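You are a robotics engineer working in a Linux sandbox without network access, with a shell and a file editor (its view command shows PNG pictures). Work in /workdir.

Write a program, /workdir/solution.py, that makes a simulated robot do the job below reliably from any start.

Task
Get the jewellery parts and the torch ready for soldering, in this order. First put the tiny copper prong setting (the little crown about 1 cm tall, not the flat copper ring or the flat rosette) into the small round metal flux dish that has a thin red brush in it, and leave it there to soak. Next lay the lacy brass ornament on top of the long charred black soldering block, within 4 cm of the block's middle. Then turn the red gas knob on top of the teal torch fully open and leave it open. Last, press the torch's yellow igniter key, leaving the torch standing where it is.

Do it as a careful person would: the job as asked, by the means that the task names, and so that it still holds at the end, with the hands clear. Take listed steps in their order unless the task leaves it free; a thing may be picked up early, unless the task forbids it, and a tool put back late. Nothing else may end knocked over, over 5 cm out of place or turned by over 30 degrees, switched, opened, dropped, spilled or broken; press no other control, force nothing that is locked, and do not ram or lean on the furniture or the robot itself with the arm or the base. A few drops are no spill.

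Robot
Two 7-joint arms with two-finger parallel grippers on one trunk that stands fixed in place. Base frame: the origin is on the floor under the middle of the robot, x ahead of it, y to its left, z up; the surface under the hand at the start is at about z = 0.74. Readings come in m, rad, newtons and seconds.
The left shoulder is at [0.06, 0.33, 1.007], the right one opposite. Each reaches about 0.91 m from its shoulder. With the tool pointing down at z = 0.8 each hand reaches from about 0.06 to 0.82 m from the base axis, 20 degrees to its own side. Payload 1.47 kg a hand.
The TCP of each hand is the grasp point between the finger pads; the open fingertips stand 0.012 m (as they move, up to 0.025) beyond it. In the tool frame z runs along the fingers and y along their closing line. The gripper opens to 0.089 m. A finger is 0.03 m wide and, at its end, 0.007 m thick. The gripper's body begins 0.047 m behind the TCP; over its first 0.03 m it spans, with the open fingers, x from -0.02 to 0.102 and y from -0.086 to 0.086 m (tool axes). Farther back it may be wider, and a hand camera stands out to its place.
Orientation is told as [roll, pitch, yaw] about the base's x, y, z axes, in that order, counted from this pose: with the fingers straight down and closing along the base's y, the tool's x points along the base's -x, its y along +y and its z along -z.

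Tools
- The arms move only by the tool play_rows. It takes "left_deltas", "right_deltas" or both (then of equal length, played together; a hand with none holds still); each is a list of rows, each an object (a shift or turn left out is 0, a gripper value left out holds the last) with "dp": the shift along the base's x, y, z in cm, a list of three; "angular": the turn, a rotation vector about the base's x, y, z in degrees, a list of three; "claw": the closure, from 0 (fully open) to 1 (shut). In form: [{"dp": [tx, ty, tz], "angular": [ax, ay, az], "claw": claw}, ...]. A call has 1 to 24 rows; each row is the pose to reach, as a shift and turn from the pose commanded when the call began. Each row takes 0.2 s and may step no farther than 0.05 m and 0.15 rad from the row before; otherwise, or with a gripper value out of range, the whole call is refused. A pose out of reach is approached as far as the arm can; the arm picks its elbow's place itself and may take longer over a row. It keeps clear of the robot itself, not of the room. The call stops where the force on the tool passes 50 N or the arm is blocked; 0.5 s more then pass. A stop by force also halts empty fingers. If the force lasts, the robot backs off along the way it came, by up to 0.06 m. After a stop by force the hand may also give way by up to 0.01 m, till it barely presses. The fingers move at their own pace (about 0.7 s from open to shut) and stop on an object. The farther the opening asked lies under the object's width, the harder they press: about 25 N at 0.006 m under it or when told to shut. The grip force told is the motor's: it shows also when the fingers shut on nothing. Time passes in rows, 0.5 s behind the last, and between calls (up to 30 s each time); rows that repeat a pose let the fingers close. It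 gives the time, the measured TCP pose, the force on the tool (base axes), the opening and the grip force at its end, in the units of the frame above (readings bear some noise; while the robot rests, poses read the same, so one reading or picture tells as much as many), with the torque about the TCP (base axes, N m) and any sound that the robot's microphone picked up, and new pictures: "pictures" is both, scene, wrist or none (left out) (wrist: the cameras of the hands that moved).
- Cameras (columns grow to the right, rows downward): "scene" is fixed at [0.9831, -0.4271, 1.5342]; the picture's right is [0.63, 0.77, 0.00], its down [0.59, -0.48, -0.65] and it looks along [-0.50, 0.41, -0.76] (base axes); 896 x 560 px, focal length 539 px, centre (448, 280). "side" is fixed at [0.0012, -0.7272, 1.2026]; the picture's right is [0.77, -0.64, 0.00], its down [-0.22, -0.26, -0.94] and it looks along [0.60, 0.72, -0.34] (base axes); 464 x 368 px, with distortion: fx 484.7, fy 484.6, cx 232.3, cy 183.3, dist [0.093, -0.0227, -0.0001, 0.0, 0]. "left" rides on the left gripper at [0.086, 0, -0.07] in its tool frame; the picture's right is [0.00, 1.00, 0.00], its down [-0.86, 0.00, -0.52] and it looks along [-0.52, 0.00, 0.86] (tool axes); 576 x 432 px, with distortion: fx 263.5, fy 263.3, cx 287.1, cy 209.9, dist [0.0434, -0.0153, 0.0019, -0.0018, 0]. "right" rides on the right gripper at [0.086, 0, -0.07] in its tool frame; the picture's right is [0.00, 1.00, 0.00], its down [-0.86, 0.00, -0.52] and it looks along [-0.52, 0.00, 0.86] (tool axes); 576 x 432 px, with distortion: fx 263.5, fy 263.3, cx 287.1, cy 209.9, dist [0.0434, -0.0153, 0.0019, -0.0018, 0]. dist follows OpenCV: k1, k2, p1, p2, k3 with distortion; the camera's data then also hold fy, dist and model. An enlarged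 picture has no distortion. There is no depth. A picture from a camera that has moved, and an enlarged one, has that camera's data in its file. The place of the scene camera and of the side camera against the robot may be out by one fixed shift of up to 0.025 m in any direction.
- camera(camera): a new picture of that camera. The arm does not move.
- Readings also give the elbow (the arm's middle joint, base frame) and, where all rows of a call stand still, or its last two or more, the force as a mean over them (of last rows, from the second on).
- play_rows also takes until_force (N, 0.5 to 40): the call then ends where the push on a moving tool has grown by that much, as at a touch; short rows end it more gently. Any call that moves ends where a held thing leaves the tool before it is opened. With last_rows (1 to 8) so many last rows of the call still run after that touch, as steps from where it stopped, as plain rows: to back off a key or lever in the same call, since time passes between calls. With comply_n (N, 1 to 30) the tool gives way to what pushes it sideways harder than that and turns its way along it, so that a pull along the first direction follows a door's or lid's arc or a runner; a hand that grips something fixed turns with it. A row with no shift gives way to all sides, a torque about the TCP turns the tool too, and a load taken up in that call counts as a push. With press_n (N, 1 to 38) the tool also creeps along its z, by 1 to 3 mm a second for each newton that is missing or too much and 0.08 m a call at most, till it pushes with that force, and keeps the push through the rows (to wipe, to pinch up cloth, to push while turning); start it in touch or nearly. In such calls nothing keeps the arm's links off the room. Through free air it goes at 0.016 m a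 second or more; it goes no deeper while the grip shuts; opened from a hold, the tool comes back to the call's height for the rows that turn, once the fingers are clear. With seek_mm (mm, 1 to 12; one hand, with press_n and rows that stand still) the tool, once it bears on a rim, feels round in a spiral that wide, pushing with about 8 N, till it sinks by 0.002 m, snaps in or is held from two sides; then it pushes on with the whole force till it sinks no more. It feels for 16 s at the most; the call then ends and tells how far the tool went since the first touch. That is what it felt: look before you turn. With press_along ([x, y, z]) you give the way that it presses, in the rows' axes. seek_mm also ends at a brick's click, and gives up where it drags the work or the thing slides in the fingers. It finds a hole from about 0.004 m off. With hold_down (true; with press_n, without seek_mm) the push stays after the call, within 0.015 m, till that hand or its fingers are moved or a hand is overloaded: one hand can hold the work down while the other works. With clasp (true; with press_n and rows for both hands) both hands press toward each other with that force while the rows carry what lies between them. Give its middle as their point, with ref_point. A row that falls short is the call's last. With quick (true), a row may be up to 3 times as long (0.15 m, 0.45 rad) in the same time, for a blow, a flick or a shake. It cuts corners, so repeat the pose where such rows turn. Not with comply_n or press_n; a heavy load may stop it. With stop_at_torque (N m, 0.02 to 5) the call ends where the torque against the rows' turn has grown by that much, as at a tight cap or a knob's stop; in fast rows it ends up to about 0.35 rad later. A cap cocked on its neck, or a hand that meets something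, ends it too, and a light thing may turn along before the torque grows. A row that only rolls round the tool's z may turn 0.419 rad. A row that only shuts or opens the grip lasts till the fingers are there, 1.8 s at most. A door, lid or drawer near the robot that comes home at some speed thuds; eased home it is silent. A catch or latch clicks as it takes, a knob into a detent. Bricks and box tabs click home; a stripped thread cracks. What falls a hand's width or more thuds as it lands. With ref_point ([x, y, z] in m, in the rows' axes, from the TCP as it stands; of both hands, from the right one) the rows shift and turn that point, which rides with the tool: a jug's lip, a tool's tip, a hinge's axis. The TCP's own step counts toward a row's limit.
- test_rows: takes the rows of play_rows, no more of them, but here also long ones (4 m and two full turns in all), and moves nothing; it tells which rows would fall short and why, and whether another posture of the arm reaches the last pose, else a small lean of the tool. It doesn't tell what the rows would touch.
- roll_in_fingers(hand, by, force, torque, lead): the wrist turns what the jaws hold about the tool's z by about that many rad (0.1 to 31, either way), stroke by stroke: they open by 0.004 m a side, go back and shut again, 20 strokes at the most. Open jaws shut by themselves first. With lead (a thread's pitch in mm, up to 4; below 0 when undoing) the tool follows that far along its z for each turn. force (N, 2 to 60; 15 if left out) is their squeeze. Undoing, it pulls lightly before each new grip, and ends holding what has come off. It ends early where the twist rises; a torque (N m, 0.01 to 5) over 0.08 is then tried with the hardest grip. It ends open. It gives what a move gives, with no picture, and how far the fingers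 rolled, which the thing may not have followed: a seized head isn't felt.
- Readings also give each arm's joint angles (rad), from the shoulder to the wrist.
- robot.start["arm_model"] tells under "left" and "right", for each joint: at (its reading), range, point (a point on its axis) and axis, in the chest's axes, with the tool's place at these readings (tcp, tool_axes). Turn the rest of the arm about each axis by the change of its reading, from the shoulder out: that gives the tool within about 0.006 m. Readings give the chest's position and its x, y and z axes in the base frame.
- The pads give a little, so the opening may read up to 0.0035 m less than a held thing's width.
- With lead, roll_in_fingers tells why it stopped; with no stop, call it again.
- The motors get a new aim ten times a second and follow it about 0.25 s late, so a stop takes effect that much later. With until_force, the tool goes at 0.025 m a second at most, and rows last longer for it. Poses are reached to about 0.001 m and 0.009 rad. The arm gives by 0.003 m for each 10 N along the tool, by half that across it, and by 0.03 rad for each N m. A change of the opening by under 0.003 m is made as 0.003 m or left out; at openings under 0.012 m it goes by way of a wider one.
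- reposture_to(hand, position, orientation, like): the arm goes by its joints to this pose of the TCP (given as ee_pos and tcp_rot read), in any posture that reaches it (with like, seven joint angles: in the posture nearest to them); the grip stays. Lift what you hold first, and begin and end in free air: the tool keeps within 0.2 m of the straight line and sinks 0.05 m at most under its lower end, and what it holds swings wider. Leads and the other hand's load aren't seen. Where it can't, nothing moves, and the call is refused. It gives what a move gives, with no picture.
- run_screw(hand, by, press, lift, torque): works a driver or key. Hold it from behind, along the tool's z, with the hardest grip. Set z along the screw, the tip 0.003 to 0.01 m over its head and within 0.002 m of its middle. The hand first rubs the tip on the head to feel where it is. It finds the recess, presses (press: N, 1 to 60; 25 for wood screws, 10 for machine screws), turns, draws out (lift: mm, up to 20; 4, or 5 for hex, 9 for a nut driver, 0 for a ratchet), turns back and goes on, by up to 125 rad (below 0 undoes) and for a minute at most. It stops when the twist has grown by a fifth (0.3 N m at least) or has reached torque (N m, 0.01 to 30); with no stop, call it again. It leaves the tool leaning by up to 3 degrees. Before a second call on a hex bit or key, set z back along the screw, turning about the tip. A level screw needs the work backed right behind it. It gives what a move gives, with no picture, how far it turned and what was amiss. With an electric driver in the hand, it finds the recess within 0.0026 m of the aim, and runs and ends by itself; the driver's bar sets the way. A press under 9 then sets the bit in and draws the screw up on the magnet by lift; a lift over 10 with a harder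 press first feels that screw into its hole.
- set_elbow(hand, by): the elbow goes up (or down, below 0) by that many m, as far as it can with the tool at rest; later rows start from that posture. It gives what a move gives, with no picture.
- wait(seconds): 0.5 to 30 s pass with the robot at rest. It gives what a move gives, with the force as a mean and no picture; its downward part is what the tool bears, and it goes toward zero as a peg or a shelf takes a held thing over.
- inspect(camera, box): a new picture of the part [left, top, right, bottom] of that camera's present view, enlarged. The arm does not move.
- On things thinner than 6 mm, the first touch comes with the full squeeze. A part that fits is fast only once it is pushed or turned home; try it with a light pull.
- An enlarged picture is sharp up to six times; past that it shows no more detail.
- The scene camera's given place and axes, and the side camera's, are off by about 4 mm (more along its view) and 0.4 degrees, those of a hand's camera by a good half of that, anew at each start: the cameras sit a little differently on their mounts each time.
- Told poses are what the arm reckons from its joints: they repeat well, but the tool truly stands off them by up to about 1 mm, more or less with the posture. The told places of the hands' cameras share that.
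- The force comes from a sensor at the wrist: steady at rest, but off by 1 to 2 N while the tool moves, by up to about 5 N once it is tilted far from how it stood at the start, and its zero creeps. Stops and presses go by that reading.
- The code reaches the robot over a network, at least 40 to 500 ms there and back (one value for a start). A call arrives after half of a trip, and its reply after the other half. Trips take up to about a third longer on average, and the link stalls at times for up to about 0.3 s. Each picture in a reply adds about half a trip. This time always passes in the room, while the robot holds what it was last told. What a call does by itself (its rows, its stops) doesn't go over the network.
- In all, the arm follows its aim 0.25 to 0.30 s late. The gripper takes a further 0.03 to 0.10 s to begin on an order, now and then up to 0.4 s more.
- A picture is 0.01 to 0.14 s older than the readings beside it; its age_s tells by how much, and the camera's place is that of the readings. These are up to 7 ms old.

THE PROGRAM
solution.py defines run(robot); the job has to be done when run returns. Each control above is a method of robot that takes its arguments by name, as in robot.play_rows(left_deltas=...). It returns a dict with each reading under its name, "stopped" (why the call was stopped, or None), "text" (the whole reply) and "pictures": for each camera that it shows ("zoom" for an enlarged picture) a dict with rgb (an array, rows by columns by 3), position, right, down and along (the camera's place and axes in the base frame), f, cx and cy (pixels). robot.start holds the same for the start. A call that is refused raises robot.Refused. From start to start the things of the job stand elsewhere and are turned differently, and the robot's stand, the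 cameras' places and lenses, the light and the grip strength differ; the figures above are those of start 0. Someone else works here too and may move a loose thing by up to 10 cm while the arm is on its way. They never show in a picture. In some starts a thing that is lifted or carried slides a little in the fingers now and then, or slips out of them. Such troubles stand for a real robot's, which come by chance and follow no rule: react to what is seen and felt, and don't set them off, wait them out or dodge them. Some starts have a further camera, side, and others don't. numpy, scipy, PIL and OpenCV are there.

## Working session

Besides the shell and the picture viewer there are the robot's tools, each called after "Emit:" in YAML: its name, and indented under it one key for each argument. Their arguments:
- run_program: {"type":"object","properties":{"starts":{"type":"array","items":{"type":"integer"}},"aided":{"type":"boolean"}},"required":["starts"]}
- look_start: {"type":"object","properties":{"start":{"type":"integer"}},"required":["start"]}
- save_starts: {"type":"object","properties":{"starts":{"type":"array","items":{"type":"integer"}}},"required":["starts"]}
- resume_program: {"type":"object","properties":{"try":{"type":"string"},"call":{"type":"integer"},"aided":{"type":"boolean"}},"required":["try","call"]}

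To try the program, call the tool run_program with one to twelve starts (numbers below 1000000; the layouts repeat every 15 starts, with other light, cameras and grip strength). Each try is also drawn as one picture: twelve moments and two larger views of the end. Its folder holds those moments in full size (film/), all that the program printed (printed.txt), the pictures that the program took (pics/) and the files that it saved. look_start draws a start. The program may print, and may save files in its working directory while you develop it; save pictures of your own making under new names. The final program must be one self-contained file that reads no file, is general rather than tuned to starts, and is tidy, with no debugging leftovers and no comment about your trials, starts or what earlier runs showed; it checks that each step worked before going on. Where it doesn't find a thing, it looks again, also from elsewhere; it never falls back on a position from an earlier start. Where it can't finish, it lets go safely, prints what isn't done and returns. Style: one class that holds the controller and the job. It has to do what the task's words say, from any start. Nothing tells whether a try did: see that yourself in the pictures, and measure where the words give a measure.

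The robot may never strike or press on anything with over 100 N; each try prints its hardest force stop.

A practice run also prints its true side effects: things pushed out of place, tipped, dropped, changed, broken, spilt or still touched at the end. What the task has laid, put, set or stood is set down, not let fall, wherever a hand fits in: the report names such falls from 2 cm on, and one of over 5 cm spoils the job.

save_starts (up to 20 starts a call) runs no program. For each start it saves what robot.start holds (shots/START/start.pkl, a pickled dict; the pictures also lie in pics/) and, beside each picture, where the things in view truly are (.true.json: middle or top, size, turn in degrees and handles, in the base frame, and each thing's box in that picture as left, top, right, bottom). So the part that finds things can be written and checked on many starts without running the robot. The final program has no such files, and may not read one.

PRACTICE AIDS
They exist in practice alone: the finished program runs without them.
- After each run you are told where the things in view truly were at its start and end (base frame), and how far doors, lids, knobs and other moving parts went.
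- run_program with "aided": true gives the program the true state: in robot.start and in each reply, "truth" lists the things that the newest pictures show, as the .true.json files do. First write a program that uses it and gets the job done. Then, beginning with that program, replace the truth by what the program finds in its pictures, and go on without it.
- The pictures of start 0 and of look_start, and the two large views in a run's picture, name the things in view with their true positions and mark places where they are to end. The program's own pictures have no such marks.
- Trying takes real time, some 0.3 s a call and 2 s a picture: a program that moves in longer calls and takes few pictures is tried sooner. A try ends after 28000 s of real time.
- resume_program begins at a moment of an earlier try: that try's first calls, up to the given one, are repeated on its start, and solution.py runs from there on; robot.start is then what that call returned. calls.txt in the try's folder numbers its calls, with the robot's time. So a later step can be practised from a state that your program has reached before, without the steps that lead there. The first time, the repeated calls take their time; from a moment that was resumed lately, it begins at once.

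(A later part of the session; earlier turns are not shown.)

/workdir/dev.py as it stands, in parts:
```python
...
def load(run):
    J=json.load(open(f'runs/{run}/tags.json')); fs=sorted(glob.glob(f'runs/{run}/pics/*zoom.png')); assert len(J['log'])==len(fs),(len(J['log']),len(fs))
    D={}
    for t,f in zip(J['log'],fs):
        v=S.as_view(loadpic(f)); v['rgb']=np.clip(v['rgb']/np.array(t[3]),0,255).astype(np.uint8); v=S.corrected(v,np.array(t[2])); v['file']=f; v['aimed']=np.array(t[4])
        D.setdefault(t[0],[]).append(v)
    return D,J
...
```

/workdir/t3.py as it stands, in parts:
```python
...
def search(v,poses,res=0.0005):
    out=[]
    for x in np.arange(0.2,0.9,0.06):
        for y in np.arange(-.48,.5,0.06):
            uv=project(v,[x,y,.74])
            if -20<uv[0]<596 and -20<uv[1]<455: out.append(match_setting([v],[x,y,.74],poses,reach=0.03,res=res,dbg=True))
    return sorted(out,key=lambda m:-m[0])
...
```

View /workdir/v/a.png

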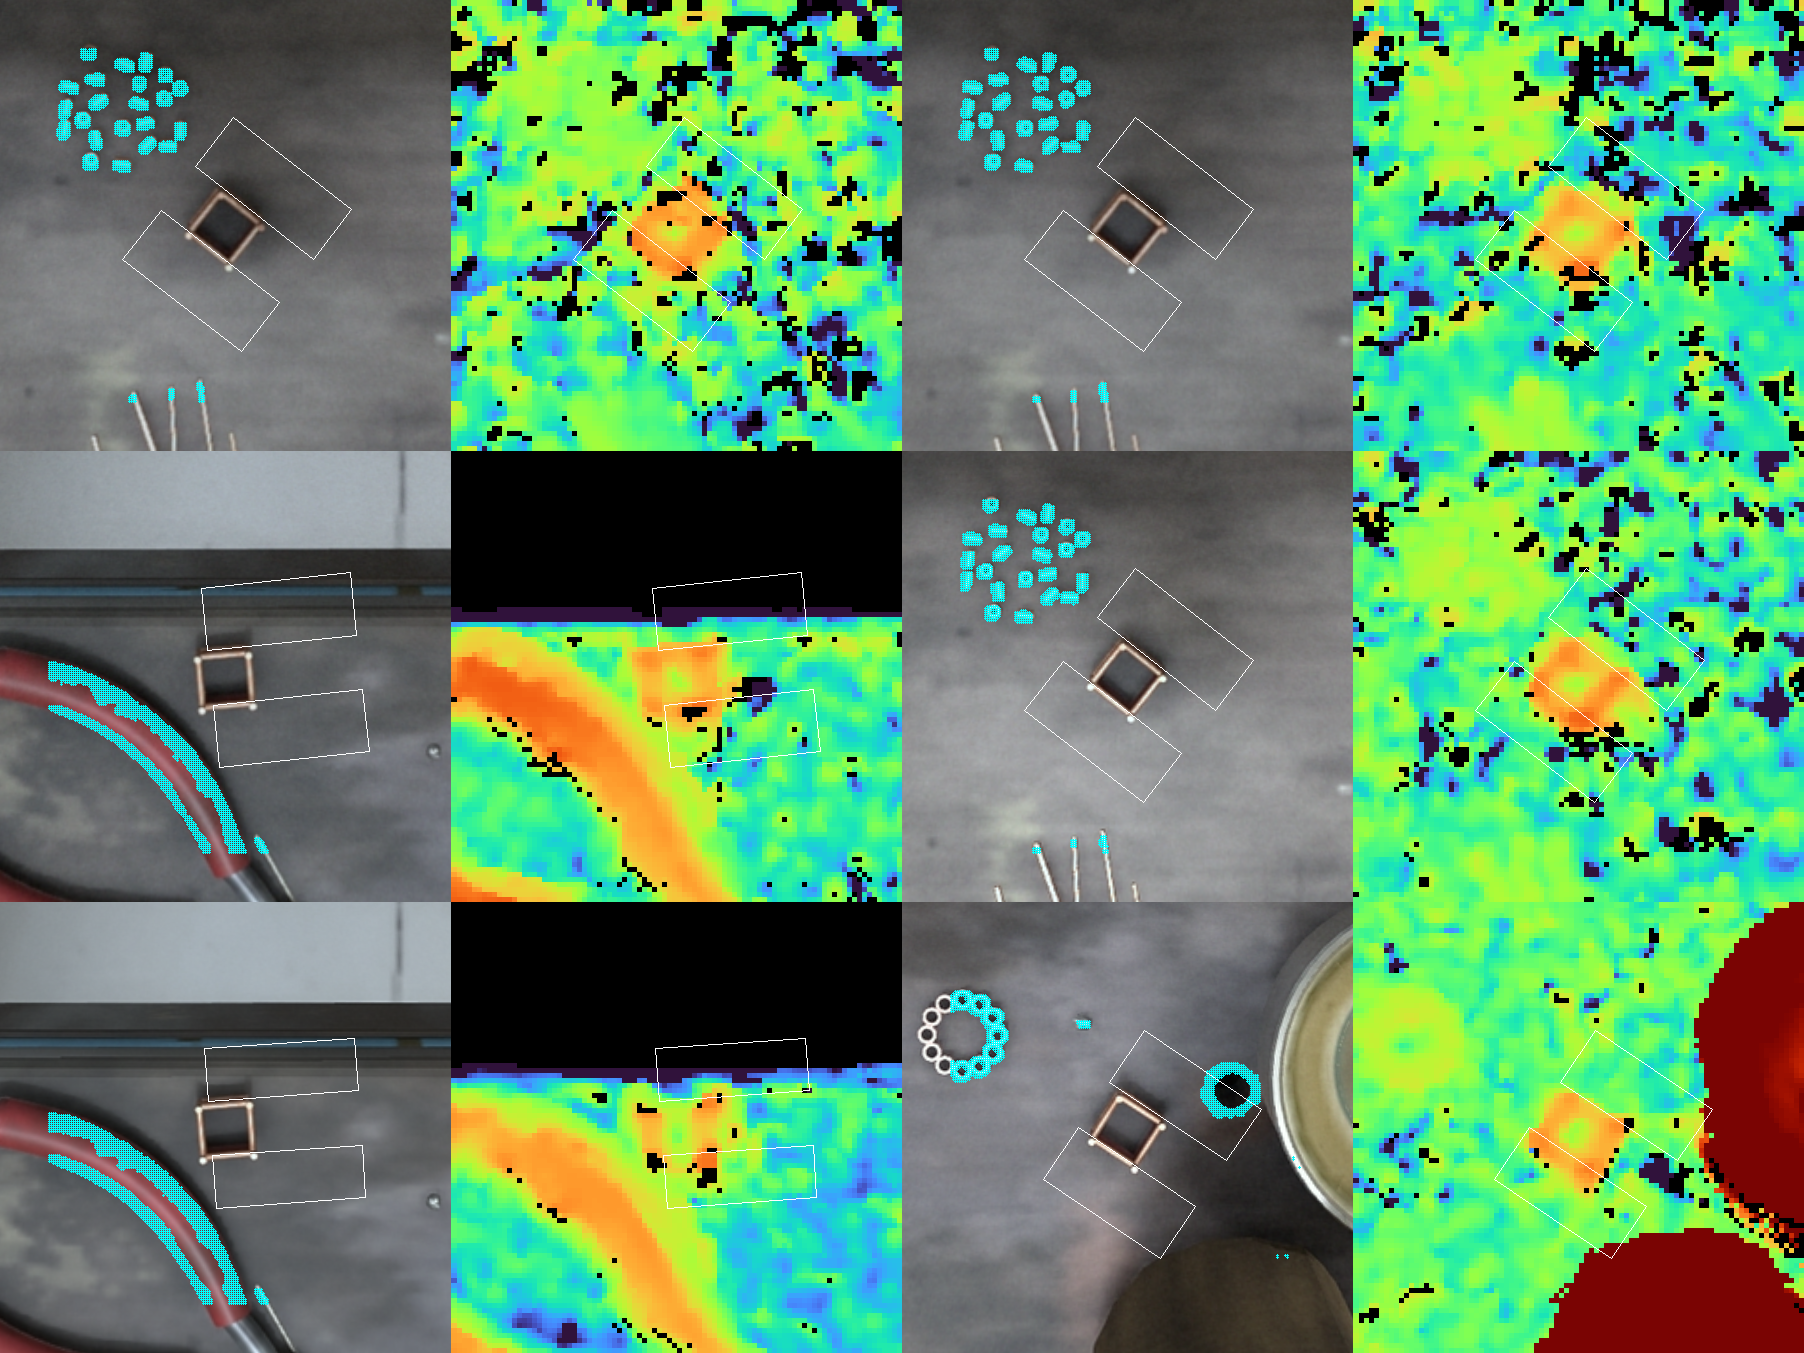

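Emit:
run_program:
  starts: [60,65,62,51,52]

```text
start 60: the program ran to its end; ended at 403 s after 273 calls; force stops 0; side effects: none; picture: runs/020_start60/film.png
truly, at the start (base frame, m): copper prong setting middle [0.363, -0.105, 0.744], turned -175.0 degrees; flux dish middle [0.39, 0.064, 0.755], turned -90.0 degrees; brass filigree ornament middle [0.753, -0.26, 0.749], turned -98.0 degrees; charred soldering block middle [0.486, 0.218, 0.761], turned -90.0 degrees; torch gas knob middle [0.62, 0.04, 0.901], turned to 0.0 degrees (shut 0.0, open 120.0); torch igniter key middle [0.593, 0.04, 0.871], slid to -0.0 (shut 0.0, open 0.005); clay crucible middle [0.505, -0.232, 0.754], turned -98.0 degrees; bright copper wire middle [0.462, -0.214, 0.742], turned -90.0 degrees; chain nose pliers middle [0.412, -0.116, 0.745], turned -90.0 degrees; fine copper wire middle [0.442, -0.233, 0.74], turned -90.0 degrees; thick copper wire middle [0.472, -0.219, 0.741], turned -90.0 degrees; brass square middle [0.466, -0.194, 0.74], turned -90.0 degrees; bent copper strip middle [0.446, -0.149, 0.74], turned -90.0 degrees; chain nose pliers handle middle [0.384, -0.117, 0.745], turned to 0.0 degrees (shut 0.0, open 35.0); bright copper wire middle [0.491, -0.189, 0.741], turned -90.0 degrees; flux brush middle [0.387, 0.086, 0.768], turned -91.0 degrees
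truly, at the end (base frame, m): copper prong setting middle [0.387, 0.057, 0.759], turned 81.0 degrees; flux dish middle [0.389, 0.065, 0.755], turned -90.0 degrees; brass filigree ornament middle [0.491, 0.217, 0.782], turned -78.0 degrees; charred soldering block middle [0.486, 0.218, 0.761], turned -90.0 degrees; torch gas knob middle [0.621, 0.035, 0.901], turned to 120.0 degrees (shut 0.0, open 120.0); torch igniter key middle [0.594, 0.031, 0.871], slid to -0.0 (shut 0.0, open 0.005); phone middle [0.483, -0.481, 0.794], turned -132.0 degrees; small plastic disc middle [0.41, -0.409, 0.742], turned -90.0 degrees; phone stand middle [0.46, -0.458, 0.77], turned -132.0 degrees; brass shanked ball burr middle [0.429, -0.337, 0.742], turned -90.0 degrees; rusty chasing punch middle [0.444, -0.292, 0.746], turned -90.0 degrees
truly, parts that move: torch gas knob turns from 0 (shut) to 120 (open) degrees: 0 at the start, 0 to 120 on the way, 120 at the end; torch igniter key slides from 0 (shut) to 5 (open) mm: -0 at the start, -0 to 5 on the way, -0 at the end; chain nose pliers handle turns from 0 (shut) to 35 (open) degrees: 0 at the start, 0 to 0 on the way, -0 at the end; soldering tweezers leaf turns from 0 (shut) to 2 (open) degrees: -0 at the start, -0 to -0 on the way, -0 at the end; blue lined tool drawer slides from 0 (shut) to 330 (open) mm: 0 at the start, 0 to 0 on the way, 0 at the end
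  114 c68 L setting r 0.74 [ 0.362  -0.1037  0.7422] 6
  123 c76 L dish r 0.98 [0.389  0.0655 0.7382] 0
  123 c76 plan r 954 [-84.   0.] w0.011+11
  136 c83 lower [  0.361  -0.098   0.77  -84.      0.   ] over 0.0056 touch F 1.6
  149 c95 L setting r 0.76 [ 0.362  -0.1037  0.7422] 6
  157 c103 L dish r 0.98 [0.389  0.0655 0.7382] 0
  157 c103 plan r 1063 [6. 0.] w0.011+7
  169 c109 lower [ 0.35  -0.105  0.77   6.     0.   ] over -0.0043 touch F -0.1
  171 c111 grip 0.003 -> 0.0112
  182 c116 lower [   0.389    0.068    0.783 -100.       0.   ] over 0.0029 touch F 0.2
  200 c129 L setting l 0.83 [0.3868 0.0563 0.7562] 82
  207 c137 L dish l 0.99 [0.389  0.0645 0.7382] 0
  222 c147 L ornament r 0.95 [ 0.7535 -0.251   0.7402] -102
  241 c157 L block l 0.82 [0.4899 0.2185 0.7738] -81
  241 c157 plan r 506 [-139.    0.] w0.049+11
  259 c165 lower [   0.763   -0.243    0.773 -139.482    0.   ] over 0.0000  F -0.6
  260 c166 grip 0.003 -> 0.0492
  275 c171 lower [   0.495    0.234    0.807 -120.       0.   ] over -0.0001 touch F 0.2
  293 c184 L ornament l 0.99 [0.4898 0.2245 0.7722] -81
  301 c192 L block l 0.83 [0.4891 0.2189 0.7747] -81
  308 c200 L torch l 0.86 [0.6195 0.039  0.7422] 178 open=2
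  316 c206 lower [0.62  0.039 0.926 0.    0.   ] over 0.0001  F 0.1
  318 c207 grip 0.016 -> 0.0212
  323 c210 grip 0.016 -> 0.0212
  328 c213 grip 0.016 -> 0.0212
  333 c216 grip 0.016 -> 0.0212
  346 c227 L torch l 0.91 [0.6195 0.0365 0.7422] -172 open=114
  355 c233 lower [0.62  0.036 0.926 0.    0.   ] over -0.0001  F 0.1
  356 c234 grip 0.016 -> 0.0212
  365 c245 L torch l 0.92 [0.62   0.036  0.7422] -169 open=120
  380 c251 ['heard: click'] w 0.0484
  394 c262 L torch l 0.86 [0.62   0.035  0.7422] -170 open=120

start 65: the program ran to its end; ended at 550 s after 307 calls; force stops 0; side effects: none; picture: runs/020_start65/film.png
truly, at the start (base frame, m): copper prong setting middle [0.488, -0.084, 0.744], turned 51.0 degrees; flux dish middle [0.34, 0.064, 0.755], turned -90.0 degrees; brass filigree ornament middle [0.703, -0.26, 0.749], turned -98.0 degrees; charred soldering block middle [0.436, 0.218, 0.761], turned -90.0 degrees; torch gas knob middle [0.57, 0.04, 0.901], turned to 0.0 degrees (shut 0.0, open 120.0); torch igniter key middle [0.543, 0.04, 0.871], slid to -0.0 (shut 0.0, open 0.005); sooted clay tile middle [0.389, 0.224, 0.744], turned -90.0 degrees; flux brush middle [0.337, 0.086, 0.768], turned -91.0 degrees; broken black tile middle [0.487, 0.248, 0.744], turned -90.0 degrees; butane torch middle [0.585, 0.04, 0.818], turned -90.0 degrees; round wooden block middle [0.403, 0.025, 0.781], turned -90.0 degrees; chain nose pliers middle [0.362, -0.116, 0.745], turned -90.0 degrees; chain nose pliers handle middle [0.334, -0.117, 0.745], turned to 0.0 degrees (shut 0.0, open 35.0); bent copper strip middle [0.396, -0.149, 0.74], turned -90.0 degrees; steel binding wire middle [0.391, -0.06, 0.74], turned -90.0 degrees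; brass square middle [0.416, -0.194, 0.74], turned -90.0 degrees
truly, at the end (base frame, m): copper prong setting middle [0.335, 0.057, 0.759], turned 59.0 degrees; flux dish middle [0.34, 0.064, 0.755], turned -90.0 degrees; brass filigree ornament middle [0.438, 0.22, 0.782], turned -83.0 degrees; charred soldering block middle [0.436, 0.218, 0.761], turned -90.0 degrees; torch gas knob middle [0.572, 0.039, 0.901], turned to 119.9 degrees (shut 0.0, open 120.0); torch igniter key middle [0.545, 0.038, 0.871], slid to -0.0 (shut 0.0, open 0.005); phone middle [0.433, -0.481, 0.794], turned -132.0 degrees; small plastic disc middle [0.36, -0.409, 0.742], turned -90.0 degrees; phone stand middle [0.41, -0.458, 0.77], turned -132.0 degrees; brass shanked ball burr middle [0.379, -0.337, 0.742], turned -90.0 degrees; rusty chasing punch middle [0.394, -0.292, 0.746], turned -90.0 degrees; balled tissue middle [0.479, -0.4, 0.749]; fine copper wire middle [0.399, -0.292, 0.74], turned -90.0 degrees; red wire coil middle [0.46, -0.341, 0.759], turned -90.0 degrees; fine copper wire middle [0.401, -0.289, 0.74], turned -90.0 degrees; brass sheet middle [0.448, -0.344, 0.74], turned -90.0 degrees
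truly, parts that move: torch gas knob turns from 0 (shut) to 120 (open) degrees: 0 at the start, 0 to 120 on the way, 119.9 at the end; torch igniter key slides from 0 (shut) to 5 (open) mm: -0 at the start, -0 to 5 on the way, -0 at the end; chain nose pliers handle turns from 0 (shut) to 35 (open) degrees: 0 at the start, 0 to 0 on the way, 0 at the end; soldering tweezers leaf turns from 0 (shut) to 2 (open) degrees: -0 at the start, -0 to -0 on the way, -0 at the end; blue lined tool drawer slides from 0 (shut) to 330 (open) mm: 0 at the start, 0 to 0 on the way, 0 at the end
  130 c68 L setting r 0.75 [ 0.4886 -0.0835  0.7367] 52
  140 c76 L dish r 0.98 [0.3405 0.0655 0.7347] 0
  140 c76 plan r 45 [-128.    0.] w0.011+11
  157 c82 lower [   0.49    -0.081    0.764 -128.       0.   ] over 0.0006 touch F 0.1
  160 c84 grip 0.003 -> 0.0112
  171 c89 lower [   0.338    0.061    0.782 -120.       0.   ] over 0.0034 touch F 0.1
  192 c102 L setting l 0.79 [0.3358 0.0574 0.7547] 58
  201 c110 L dish l 0.99 [0.34   0.064  0.7387] 0
  220 c120 L ornament r 0.95 [ 0.7045 -0.2515  0.7367] -101
  239 c130 L block l 0.79 [0.4379 0.2182 0.7739] 99
  239 c130 plan r 647 [-56. -15.] w0.049+11
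  258 c138 lower [  0.705  -0.252   0.773 -56.039 -15.   ] over -0.0001  F -0.4
  259 c139 grip 0.003 -> 0.0493
  267 c141 SHORT right [  0.469   0.037   0.873 -42.953 -15.   ] [  0.468   0.036   0.874 -42.953 -15.   ] stopped in row 24 (right hand): the held thing left the tool; the commanded pose is now the measured one [ 1.02  0.37 -0.22  1.87 -0.23  0.93 -1.44]
  312 c169 L ornament r 0.59 [ 0.5194 -0.0138  0.7412] 23 TILT 82 [0.35 0.92 0.14] pics 55-67
  333 c179 L block l 0.82 [0.4387 0.222  0.7731] -81
  333 c179 plan r 1471 [-112.   35.] w0.049+11
  351 c187 L ornament l 0.63 [ 0.5279 -0.0228  0.7464] 159 TILT 23 [-0.4   0.    0.92]
  366 c195 L block l 0.81 [0.4381 0.2222 0.7737] -81
  366 c195 plan l 809 [ 17. -15.] w0.051+11
  373 c197 NOT THERE ornament hoverornament79
  382 c206 L ornament l 0.64 [ 0.5282 -0.0232  0.7459] 159 TILT 20 [-0.34 -0.06  0.94]
  397 c214 L block l 0.81 [0.4378 0.2225 0.7734] 99
  397 c214 plan l 665 [24.  0.] w0.050+11
  413 c220 lower [ 0.517 -0.028  0.778 24.128  0.   ] over -0.0002  F 0.9
  414 c221 grip 0.003 -> 0.0449
  428 c227 lower [  0.439   0.226   0.81  142.5    20.   ] over 0.0080 touch F 0.5
  443 c238 L ornament l 0.78 [0.4376 0.2271 0.7754] -81 TILT 5 [-0.08 -0.04  1.  ]
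  455 c246 L block l 0.75 [0.4385 0.2218 0.7741] -81
  463 c254 L torch l 0.93 [0.57   0.04   0.7407] 179 open=1
  474 c260 lower [0.57  0.04  0.924 0.    0.   ] over -0.0000  F 0.7
  476 c261 grip 0.016 -> 0.0218
  482 c264 grip 0.016 -> 0.0218
  487 c267 grip 0.016 -> 0.0218
  493 c270 grip 0.016 -> 0.0218
  509 c281 L torch l 0.95 [0.5695 0.0395 0.7407] -178 open=122
  525 c287 ['heard: click'] w 0.0476
  540 c298 L torch l 0.90 [0.572  0.039  0.7407] -179 open=121

start 62: the program ran to its end; ended at 421 s after 285 calls; force stops 0; side effects: none; picture: runs/020_start62/film.png
truly, at the start (base frame, m): copper prong setting middle [0.574, -0.05, 0.744], turned -144.0 degrees; flux dish middle [0.39, 0.064, 0.755], turned -90.0 degrees; brass filigree ornament middle [0.753, -0.26, 0.749], turned -98.0 degrees; charred soldering block middle [0.486, 0.218, 0.761], turned -90.0 degrees; torch gas knob middle [0.62, 0.04, 0.901], turned to 0.0 degrees (shut 0.0, open 120.0); torch igniter key middle [0.593, 0.04, 0.871], slid to -0.0 (shut 0.0, open 0.005); flux brush middle [0.387, 0.086, 0.768], turned -91.0 degrees; sooted clay tile middle [0.439, 0.224, 0.744], turned -90.0 degrees; round wooden block middle [0.453, 0.025, 0.781], turned -90.0 degrees; broken black tile middle [0.537, 0.248, 0.744], turned -90.0 degrees; butane torch middle [0.635, 0.04, 0.818], turned -90.0 degrees; chain nose pliers handle middle [0.384, -0.117, 0.745], turned to 0.0 degrees (shut 0.0, open 35.0); chain nose pliers middle [0.412, -0.116, 0.745], turned -90.0 degrees; bent copper strip middle [0.446, -0.149, 0.74], turned -90.0 degrees; copper halo ring middle [0.385, -0.028, 0.741], turned -90.0 degrees; steel binding wire middle [0.441, -0.06,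 0.74], turned -90.0 degrees
truly, at the end (base frame, m): copper prong setting middle [0.382, 0.059, 0.759], turned -102.0 degrees; flux dish middle [0.391, 0.063, 0.755], turned -90.0 degrees; brass filigree ornament middle [0.491, 0.22, 0.782], turned -71.0 degrees; charred soldering block middle [0.486, 0.218, 0.761], turned -90.0 degrees; torch gas knob middle [0.623, 0.039, 0.901], turned to 119.2 degrees (shut 0.0, open 120.0); torch igniter key middle [0.596, 0.038, 0.871], slid to -0.0 (shut 0.0, open 0.005); phone middle [0.483, -0.481, 0.794], turned -132.0 degrees; small plastic disc middle [0.41, -0.409, 0.742], turned -90.0 degrees; phone stand middle [0.46, -0.458, 0.77], turned -132.0 degrees; brass shanked ball burr middle [0.429, -0.337, 0.742], turned -90.0 degrees; rusty chasing punch middle [0.444, -0.292, 0.746], turned -90.0 degrees
truly, parts that move: torch gas knob turns from 0 (shut) to 120 (open) degrees: 0 at the start, 0 to 119.2 on the way, 119.2 at the end; torch igniter key slides from 0 (shut) to 5 (open) mm: -0 at the start, -0 to 5 on the way, -0 at the end; chain nose pliers handle turns from 0 (shut) to 35 (open) degrees: 0 at the start, 0 to 0 on the way, 0 at the end; soldering tweezers leaf turns from 0 (shut) to 2 (open) degrees: -0 at the start, -0 to -0 on the way, -0 at the end; blue lined tool drawer slides from 0 (shut) to 330 (open) mm: 0 at the start, 0 to 0 on the way, 0 at the end
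  108 c68 L setting r 0.76 [ 0.5728 -0.0483  0.7407] 36
  117 c76 L dish r 0.99 [0.388  0.0665 0.7407] 0
  117 c76 plan r 521 [-54.   0.] w0.011+11
  132 c86 L setting l 0.77 [ 0.5753 -0.0495  0.7387] 36
  140 c94 L dish l 0.96 [0.3905 0.0645 0.7387] 0
  140 c94 plan l 21 [36.  0.] w0.011+11
  148 c98 NOT THERE setting hoversetting43
  190 c127 L setting l 0.73 [0.511  0.0025 0.7387] 38 pics 44-56
  197 c135 L dish l 0.95 [0.3905 0.0645 0.7387] 0
  197 c135 plan l 409 [128.   0.] w0.011+11
  212 c141 lower [  0.517  -0.005   0.766 128.      0.   ] over -0.0003 touch F 0.3
  215 c143 grip 0.003 -> 0.0111
  225 c148 lower [  0.391   0.059   0.783 170.      0.   ] over 0.0049 touch F -0.3
  240 c160 L setting l 0.79 [0.3833 0.0589 0.7527] 78
  246 c168 L dish l 0.94 [0.3915 0.063  0.7387] 0
  263 c178 L ornament r 0.95 [ 0.7535 -0.2505  0.7387] -102
  281 c188 L block l 0.76 [0.4908 0.2231 0.7725] -81
  281 c188 plan r 552 [-140.    0.] w0.049+11
  298 c196 lower [   0.763   -0.243    0.772 -139.619    0.   ] over 0.0000  F 0.3
  300 c197 grip 0.003 -> 0.0491
  314 c202 lower [   0.497    0.239    0.805 -120.       0.   ] over 0.0014 touch F 0.9
  332 c215 L ornament l 0.98 [0.4895 0.2278 0.7687] -74
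  339 c223 L block l 0.73 [0.4906 0.2225 0.7729] 98
  346 c231 L torch l 0.86 [0.6205 0.0405 0.7407] 179 open=1
  354 c237 lower [0.62  0.04  0.924 0.    0.   ] over 0.0002  F -0.3
  356 c238 grip 0.016 -> 0.0216
  361 c241 grip 0.016 -> 0.0216
  366 c244 grip 0.016 -> 0.0216
  372 c247 grip 0.016 -> 0.0216
  384 c258 L torch l 0.94 [0.621  0.0405 0.7407] -178 open=121
  398 c264 ['heard: click'] w 0.0481
  412 c275 L torch l 0.86 [0.6235 0.0395 0.7407] -178 open=121

start 51: the program ran to its end; ended at 416 s after 305 calls; force stops 0; side effects: none; picture: runs/020_start51/film.png
truly, at the start (base frame, m): copper prong setting middle [0.455, -0.002, 0.744], turned -34.0 degrees; flux dish middle [0.34, 0.064, 0.755], turned -90.0 degrees; brass filigree ornament middle [0.703, -0.26, 0.749], turned -98.0 degrees; charred soldering block middle [0.436, 0.218, 0.761], turned -90.0 degrees; torch gas knob middle [0.57, 0.04, 0.901], turned to 0.0 degrees (shut 0.0, open 120.0); torch igniter key middle [0.543, 0.04, 0.871], slid to -0.0 (shut 0.0, open 0.005); sooted clay tile middle [0.389, 0.224, 0.744], turned -90.0 degrees; broken black tile middle [0.487, 0.248, 0.744], turned -90.0 degrees; flux brush middle [0.337, 0.086, 0.768], turned -91.0 degrees; round wooden block middle [0.403, 0.025, 0.781], turned -90.0 degrees; chain nose pliers middle [0.362, -0.116, 0.745], turned -90.0 degrees; chain nose pliers handle middle [0.334, -0.117, 0.745], turned to 0.0 degrees (shut 0.0, open 35.0); bent copper strip middle [0.396, -0.149, 0.74], turned -90.0 degrees; steel binding wire middle [0.391, -0.06, 0.74], turned -90.0 degrees; butane torch middle [0.585, 0.04, 0.818], turned -90.0 degrees; copper halo ring middle [0.335, -0.028, 0.741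], turned -90.0 degrees
truly, at the end (base frame, m): copper prong setting middle [0.33, 0.054, 0.759], turned -121.0 degrees; flux dish middle [0.337, 0.063, 0.755], turned -90.0 degrees; brass filigree ornament middle [0.44, 0.218, 0.782], turned -80.0 degrees; charred soldering block middle [0.436, 0.218, 0.761], turned -90.0 degrees; torch gas knob middle [0.57, 0.039, 0.901], turned to 58.3 degrees (shut 0.0, open 120.0); torch igniter key middle [0.543, 0.038, 0.871], slid to -0.0 (shut 0.0, open 0.005); phone middle [0.433, -0.481, 0.794], turned -132.0 degrees; small plastic disc middle [0.36, -0.409, 0.742], turned -90.0 degrees; phone stand middle [0.41, -0.458, 0.77], turned -132.0 degrees; brass shanked ball burr middle [0.379, -0.337, 0.742], turned -90.0 degrees; rusty chasing punch middle [0.394, -0.292, 0.746], turned -90.0 degrees; balled tissue middle [0.479, -0.4, 0.749]; fine copper wire middle [0.399, -0.292, 0.74], turned -90.0 degrees; red wire coil middle [0.46, -0.341, 0.759], turned -90.0 degrees; fine copper wire middle [0.401, -0.289, 0.74], turned -90.0 degrees; brass sheet middle [0.448, -0.344, 0.74], turned -90.0 degrees
truly, parts that move: torch gas knob turns from 0 (shut) to 120 (open) degrees: 0 at the start, 0 to 58.3 on the way, 58.3 at the end; torch igniter key slides from 0 (shut) to 5 (open) mm: -0 at the start, -0 to -0 on the way, -0 at the end; chain nose pliers handle turns from 0 (shut) to 35 (open) degrees: 0 at the start, 0 to 0 on the way, 0 at the end; soldering tweezers leaf turns from 0 (shut) to 2 (open) degrees: -0 at the start, -0 to -0 on the way, -0 at the end; blue lined tool drawer slides from 0 (shut) to 330 (open) mm: 0 at the start, 0 to 0 on the way, 0 at the end
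  111 c68 L setting r 0.73 [ 0.4535 -0.0023  0.7412] 56
  118 c76 L dish r 0.99 [0.338  0.064  0.7412] 0
  118 c76 plan r 149 [-34.   0.] w0.011+11
  126 c80 NOT THERE setting hoversetting35
  132 c89 L setting r 0.73 [ 0.4538 -0.0023  0.7412] 56
  140 c97 L dish r 0.98 [0.338  0.064  0.7412] 0
  140 c97 plan r 576 [-34.  20.] w0.011+11
  152 c103 lower [  0.456  -0.004   0.772 -34.     20.   ] over -0.0036 touch F 0.5
  155 c105 grip 0.003 -> 0.0112
  165 c110 lower [   0.329    0.053    0.786 -120.      20.   ] over 0.0047 touch F -0.1
  182 c123 L setting l 0.81 [0.3295 0.0538 0.7592] 58
  189 c131 L dish l 0.99 [0.3365 0.0625 0.7432] 0
  204 c141 L ornament r 0.95 [ 0.7025 -0.252   0.7412] -101
  221 c151 L block l 0.77 [0.4387 0.2197 0.7786] -80
  221 c151 plan r 684 [-49. -15.] w0.049+11
  238 c159 lower [  0.703  -0.252   0.777 -48.796 -15.   ] over 0.0003  F -0.3
  240 c160 grip 0.003 -> 0.0492
  254 c165 lower [  0.438   0.225   0.815 -30.    -15.   ] over -0.0040 touch F 0.0
  272 c178 L ornament l 0.98 [0.4382 0.2246 0.7752] -82
  280 c186 L block l 0.76 [0.4391 0.2181 0.778 ] -80
  287 c194 L torch l 0.89 [0.5685 0.0395 0.7472] 180 open=-0
  296 c200 lower [0.568 0.039 0.931 0.    0.   ] over 0.0002  F 0.0
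  306 c211 L torch l 0.95 [0.569  0.0395 0.7452] 180 open=1
  316 c217 lower [0.569 0.039 0.929 0.    0.   ] over 0.0001  F 0.1
  325 c228 L torch l 0.96 [0.569  0.039  0.7452] 179 open=1
  334 c234 lower [0.569 0.039 0.929 0.    0.   ] over 0.0001  F -0.4
  346 c245 L torch l 0.96 [0.569  0.039  0.7452] 179 open=1
  355 c251 lower [0.569 0.039 0.929 0.    0.   ] over -0.0002  F -0.3
  365 c262 L torch l 0.96 [0.569  0.039  0.7452] 179 open=2
  373 c268 lower [0.569 0.039 0.929 0.    0.   ] over -0.0003  F -0.4
  382 c279 L torch l 0.95 [0.569  0.039  0.7452] 179 open=2
  390 c285 lower [0.569 0.039 0.929 0.    0.   ] over -0.0002  F 0.0
  392 c286 grip 0.016 -> 0.0213
  397 c289 grip 0.016 -> 0.0213
Stopped because the gas knob did not open fully. Not done: open the gas knob; press the igniter key

start 52: the program ran to its end; ended at 357 s after 244 calls; force stops 0; side effects: none; picture: runs/020_start52/film.png
truly, at the start (base frame, m): copper prong setting middle [0.313, -0.094, 0.744], turned 132.0 degrees; flux dish middle [0.339, 0.064, 0.755], turned -90.0 degrees; brass filigree ornament middle [0.703, -0.26, 0.749], turned -98.0 degrees; charred soldering block middle [0.436, 0.218, 0.761], turned -90.0 degrees; torch gas knob middle [0.57, 0.04, 0.901], turned to 0.0 degrees (shut 0.0, open 120.0); torch igniter key middle [0.543, 0.04, 0.871], slid to -0.0 (shut 0.0, open 0.005); flux brush middle [0.337, 0.086, 0.768], turned -91.0 degrees; chain nose pliers middle [0.362, -0.116, 0.745], turned -90.0 degrees; chain nose pliers handle middle [0.334, -0.117, 0.745], turned to 0.0 degrees (shut 0.0, open 35.0); round wooden block middle [0.403, 0.025, 0.781], turned -90.0 degrees; sooted clay tile middle [0.389, 0.224, 0.744],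 turned -90.0 degrees; bent copper strip middle [0.397, -0.149, 0.74], turned -90.0 degrees; bright copper wire middle [0.412, -0.214, 0.742], turned -90.0 degrees; brass square middle [0.416, -0.194, 0.74], turned -90.0 degrees; clay crucible middle [0.455, -0.232, 0.754], turned -98.0 degrees; thick copper wire middle [0.422, -0.219, 0.741], turned -90.0 degrees
truly, at the end (base frame, m): copper prong setting middle [0.337, 0.059, 0.759], turned 59.0 degrees; flux dish middle [0.339, 0.062, 0.755], turned -90.0 degrees; brass filigree ornament middle [0.44, 0.216, 0.782], turned -80.0 degrees; charred soldering block middle [0.436, 0.218, 0.761], turned -90.0 degrees; torch gas knob middle [0.569, 0.042, 0.901], turned to 120.0 degrees (shut 0.0, open 120.0); torch igniter key middle [0.542, 0.038, 0.871], slid to -0.0 (shut 0.0, open 0.005); phone middle [0.433, -0.481, 0.794], turned -132.0 degrees; small plastic disc middle [0.36, -0.409, 0.742], turned -90.0 degrees; phone stand middle [0.41, -0.458, 0.77], turned -132.0 degrees; brass shanked ball burr middle [0.379, -0.337, 0.742], turned -90.0 degrees; rusty chasing punch middle [0.394, -0.292, 0.746], turned -90.0 degrees; balled tissue middle [0.479, -0.4, 0.749]; fine copper wire middle [0.399, -0.292, 0.74], turned -90.0 degrees; red wire coil middle [0.46, -0.341, 0.759], turned -90.0 degrees; fine copper wire middle [0.401, -0.289, 0.74], turned -90.0 degrees; brass sheet middle [0.448, -0.344, 0.74], turned -90.0 degrees
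truly, parts that move: torch gas knob turns from 0 (shut) to 120 (open) degrees: 0 at the start, 0 to 120 on the way, 120 at the end; torch igniter key slides from 0 (shut) to 5 (open) mm: -0 at the start, -0 to 5 on the way, -0 at the end; chain nose pliers handle turns from 0 (shut) to 35 (open) degrees: 0 at the start, 0 to 0 on the way, 0 at the end; soldering tweezers leaf turns from 0 (shut) to 2 (open) degrees: -0 at the start, -0 to -0 on the way, -0 at the end; blue lined tool drawer slides from 0 (shut) to 330 (open) mm: 0 at the start, 0 to 0 on the way, 0 at the end
  108 c68 L setting r 0.74 [ 0.3127 -0.0938  0.7452] 42
  116 c76 L dish r 0.98 [0.3395 0.065  0.7412] 0
  116 c76 plan r 1 [-48.   0.] w0.011+11
  129 c82 lower [  0.313  -0.094   0.773 -48.      0.   ] over -0.0073 touch F 0.4
  131 c84 grip 0.003 -> 0.0112
  141 c89 lower [   0.337    0.061    0.783 -120.       0.   ] over 0.0017 touch F 1.1
  159 c102 L setting l 0.80 [0.3364 0.0584 0.7552] 60
  166 c110 L dish l 0.88 [0.337  0.0615 0.7412] 0
  181 c120 L ornament r 0.94 [ 0.7045 -0.2515  0.7412] -102
  197 c130 L block l 0.81 [0.4386 0.218  0.7736] 99
  197 c130 plan r 962 [-57. -30.] w0.049+11
  215 c137 lower [  0.702  -0.247   0.778 -56.587 -30.   ] over 0.0001  F 0.4
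  217 c138 grip 0.003 -> 0.0488
  230 c143 lower [  0.434   0.227   0.811 -37.5   -30.   ] over 0.0012 touch F 0.7
  249 c156 L ornament l 0.98 [0.437  0.2231 0.7712] -82
  257 c164 L block l 0.83 [0.4391 0.2163 0.775 ] 100
  265 c172 L torch l 0.91 [0.5685 0.04   0.7412] 179 open=1
  273 c178 lower [0.568 0.04  0.925 0.    0.   ] over 0.0002  F 0.1
  275 c179 grip 0.016 -> 0.0216
  280 c182 grip 0.016 -> 0.0216
  284 c185 grip 0.016 -> 0.0216
  289 c188 grip 0.016 -> 0.0216
  302 c199 L torch l 0.97 [0.566  0.0415 0.7412] -175 open=119
  310 c205 lower [0.566 0.042 0.925 0.    0.   ] over 0.0000  F -0.3
  312 c206 grip 0.016 -> 0.0216
  321 c217 L torch l 0.97 [0.566  0.041  0.7412] -172 open=121
  335 c223 ['heard: click'] w 0.0475
  349 c234 L torch l 0.91 [0.5675 0.0415 0.7412] -173 open=120
```

```bash
cd /workdir; python3 - <<'EOF'
import glob,re,json,numpy as np
np.set_printoptions(suppress=True,linewidth=200)
R=[]
for f in sorted(glob.glob('runs/0[12]*/printed.txt')):
    s=open(f).read(); d=f.split('/')[1]
    try: J=json.load(open(f'runs/{d}/tags.json'))
    except: continue
    def first(n):
        m=re.search(r'L %s (\w) [\d.]+ \[([^\]]*)\]'%n,s)
        return np.array(m.group(2).split(),float) if m else np.full(3,np.nan)
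    fx={t[1]:np.array(t[2]) for t in J['log']}
    R.append([(first('ornament')[2]-.74)*1e3,(first('torch')[2]-.74)*1e3,(J['top']-.74)*1e3,fx['right'][2]*1e3,fx['left'][2]*1e3,(first('torch')[1]-.04)*1e3,((first('torch')[0]-.02+.025)%.05-.025)*1e3])
R=np.array(R)
for k,n in enumerate(['orn','torch','top','fixR','fixL','ty','tx']): print(n,np.nanmean(R[:,k]).round(1),np.nanstd(R[:,k]).round(1),R[:,k].round(0 if k<5 else 1))
T=json.load(open(glob.glob('shots/0/pics/*scene.true.json')[0] if glob.glob('shots/0/pics/*scene.true.json') else glob.glob('shots/0/**/*.true.json',recursive=True)[0]))
T=T if isinstance(T,list) else T.get('things',T)
for t in T:
    if 'torch' in t['name'] or 'filigree' in t['name']: print({k:v for k,v in t.items() if k!='box'})
EOF
```

```text
orn -3.2 2.4 [nan nan nan nan nan nan -2. -3. nan -5. -1. -2. -1. -5. -2. -2. -5. nan -9. -2. -3. -4. -2. -4. -2. -2. -7. -2. -2. -6. -4. -4. -9. -5. -4. -3. -3.  1.  1.  0. -1. -3.]
torch 0.6 2.3 [nan nan nan nan nan nan -0. -3. nan -1.  1. -2. -1. -1.  2.  4. -1. nan -3.  0.  3. nan  0.  2.  0.  4. nan nan nan nan nan  0. -1. -1.  2. nan nan  7.  1.  2.  1.  1.]
top 0.1 2.4 [ 1. -3. -0. -2.  1.  0.  2.  1. -0. -3.  3.  0.  3. -1.  0.  2. -3.  1. -5.  2.  1. -0.  2.  0.  2.  2. -3.  2.  2. -4.  0. -2. -5. -1. -2. -1. -1.  5.  5.  2.  3. -1.]
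fixR -0.1 0.4 [-0.  1. -0. -1. -1. -0.  1. -0.  0.  1. -0. -0. -1. -0.  0.  0. -1. -0.  1.  1. -0.  0. -0. -0.  1. -0. -0.  0.  1. -1. -0. -0. -0. -0. -0. -0. -0. -0. -0.  0.  0. -0.]
fixL 0.0 0.5 [-0. -0.  1.  0.  0. -0. -0.  1. -1. -0. -0. -0. -1.  0. -0.  1. -0.  1. -0. -0.  0. -1. -0.  1.  0.  0. -0.  0.  0. -0.  1. -0.  0.  1.  0. -1. -0.  1.  1. -0. -0. -0.]
ty -2.0 16.5 [  nan   nan   nan   nan   nan   nan  -0.5   0.    nan   0.    0.5  -0.5  -0.5   1.   -0.5   0.5  49.5   nan  -2.   -1.  -48.5   nan   0.5  -0.5  -1.5 -49.    nan   nan   nan   nan   nan  -0.5   0.
   1.    0.    nan   nan  -0.5   0.   -1.    0.5   0. ]
tx -0.5 0.9 [ nan  nan  nan  nan  nan  nan  0.5  1.   nan -0.  -0.5 -1.5 -0.5 -0.  -0.5 -1.  -0.5  nan -1.  -1.5 -1.   nan -0.5 -2.5 -1.  -1.   nan  nan  nan  nan  nan -0.5  1.5  1.  -0.5  nan  nan -1.5 -1.5
 -0.5  0.5 -0. ]
{'name': 'brass filigree ornament', 'centre': [0.753, -0.26, 0.749], 'size': [0.064, 0.049, 0.018], 'yaw': -98.0, 'tilt': 0, 'foot_top_z': [0.74, 0.758]}
{'name': 'torch gas knob', 'centre': [0.62, 0.04, 0.901], 'handles': [[0.62, 0.04, 0.902]], 'moves': 'turns', 'axis': [0.0, 0.0, 1.0], 'pivot': [0.62, 0.04, 0.896], 'now': 0.0, 'shut_open': [0.0, 120.0]}
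{'name': 'torch igniter key', 'centre': [0.593, 0.04, 0.871], 'handles': [[0.589, 0.04, 0.871]], 'moves': 'slides', 'axis': [1.0, 0.0, 0.0], 'now': -0.0, 'shut_open': [0.0, 0.005]}
{'name': 'butane torch', 'centre': [0.635, 0.04, 0.818], 'size': [0.072, 0.098, 0.156], 'yaw': -90.0, 'tilt': 0, 'foot_top_z': [0.74, 0.896]}
```

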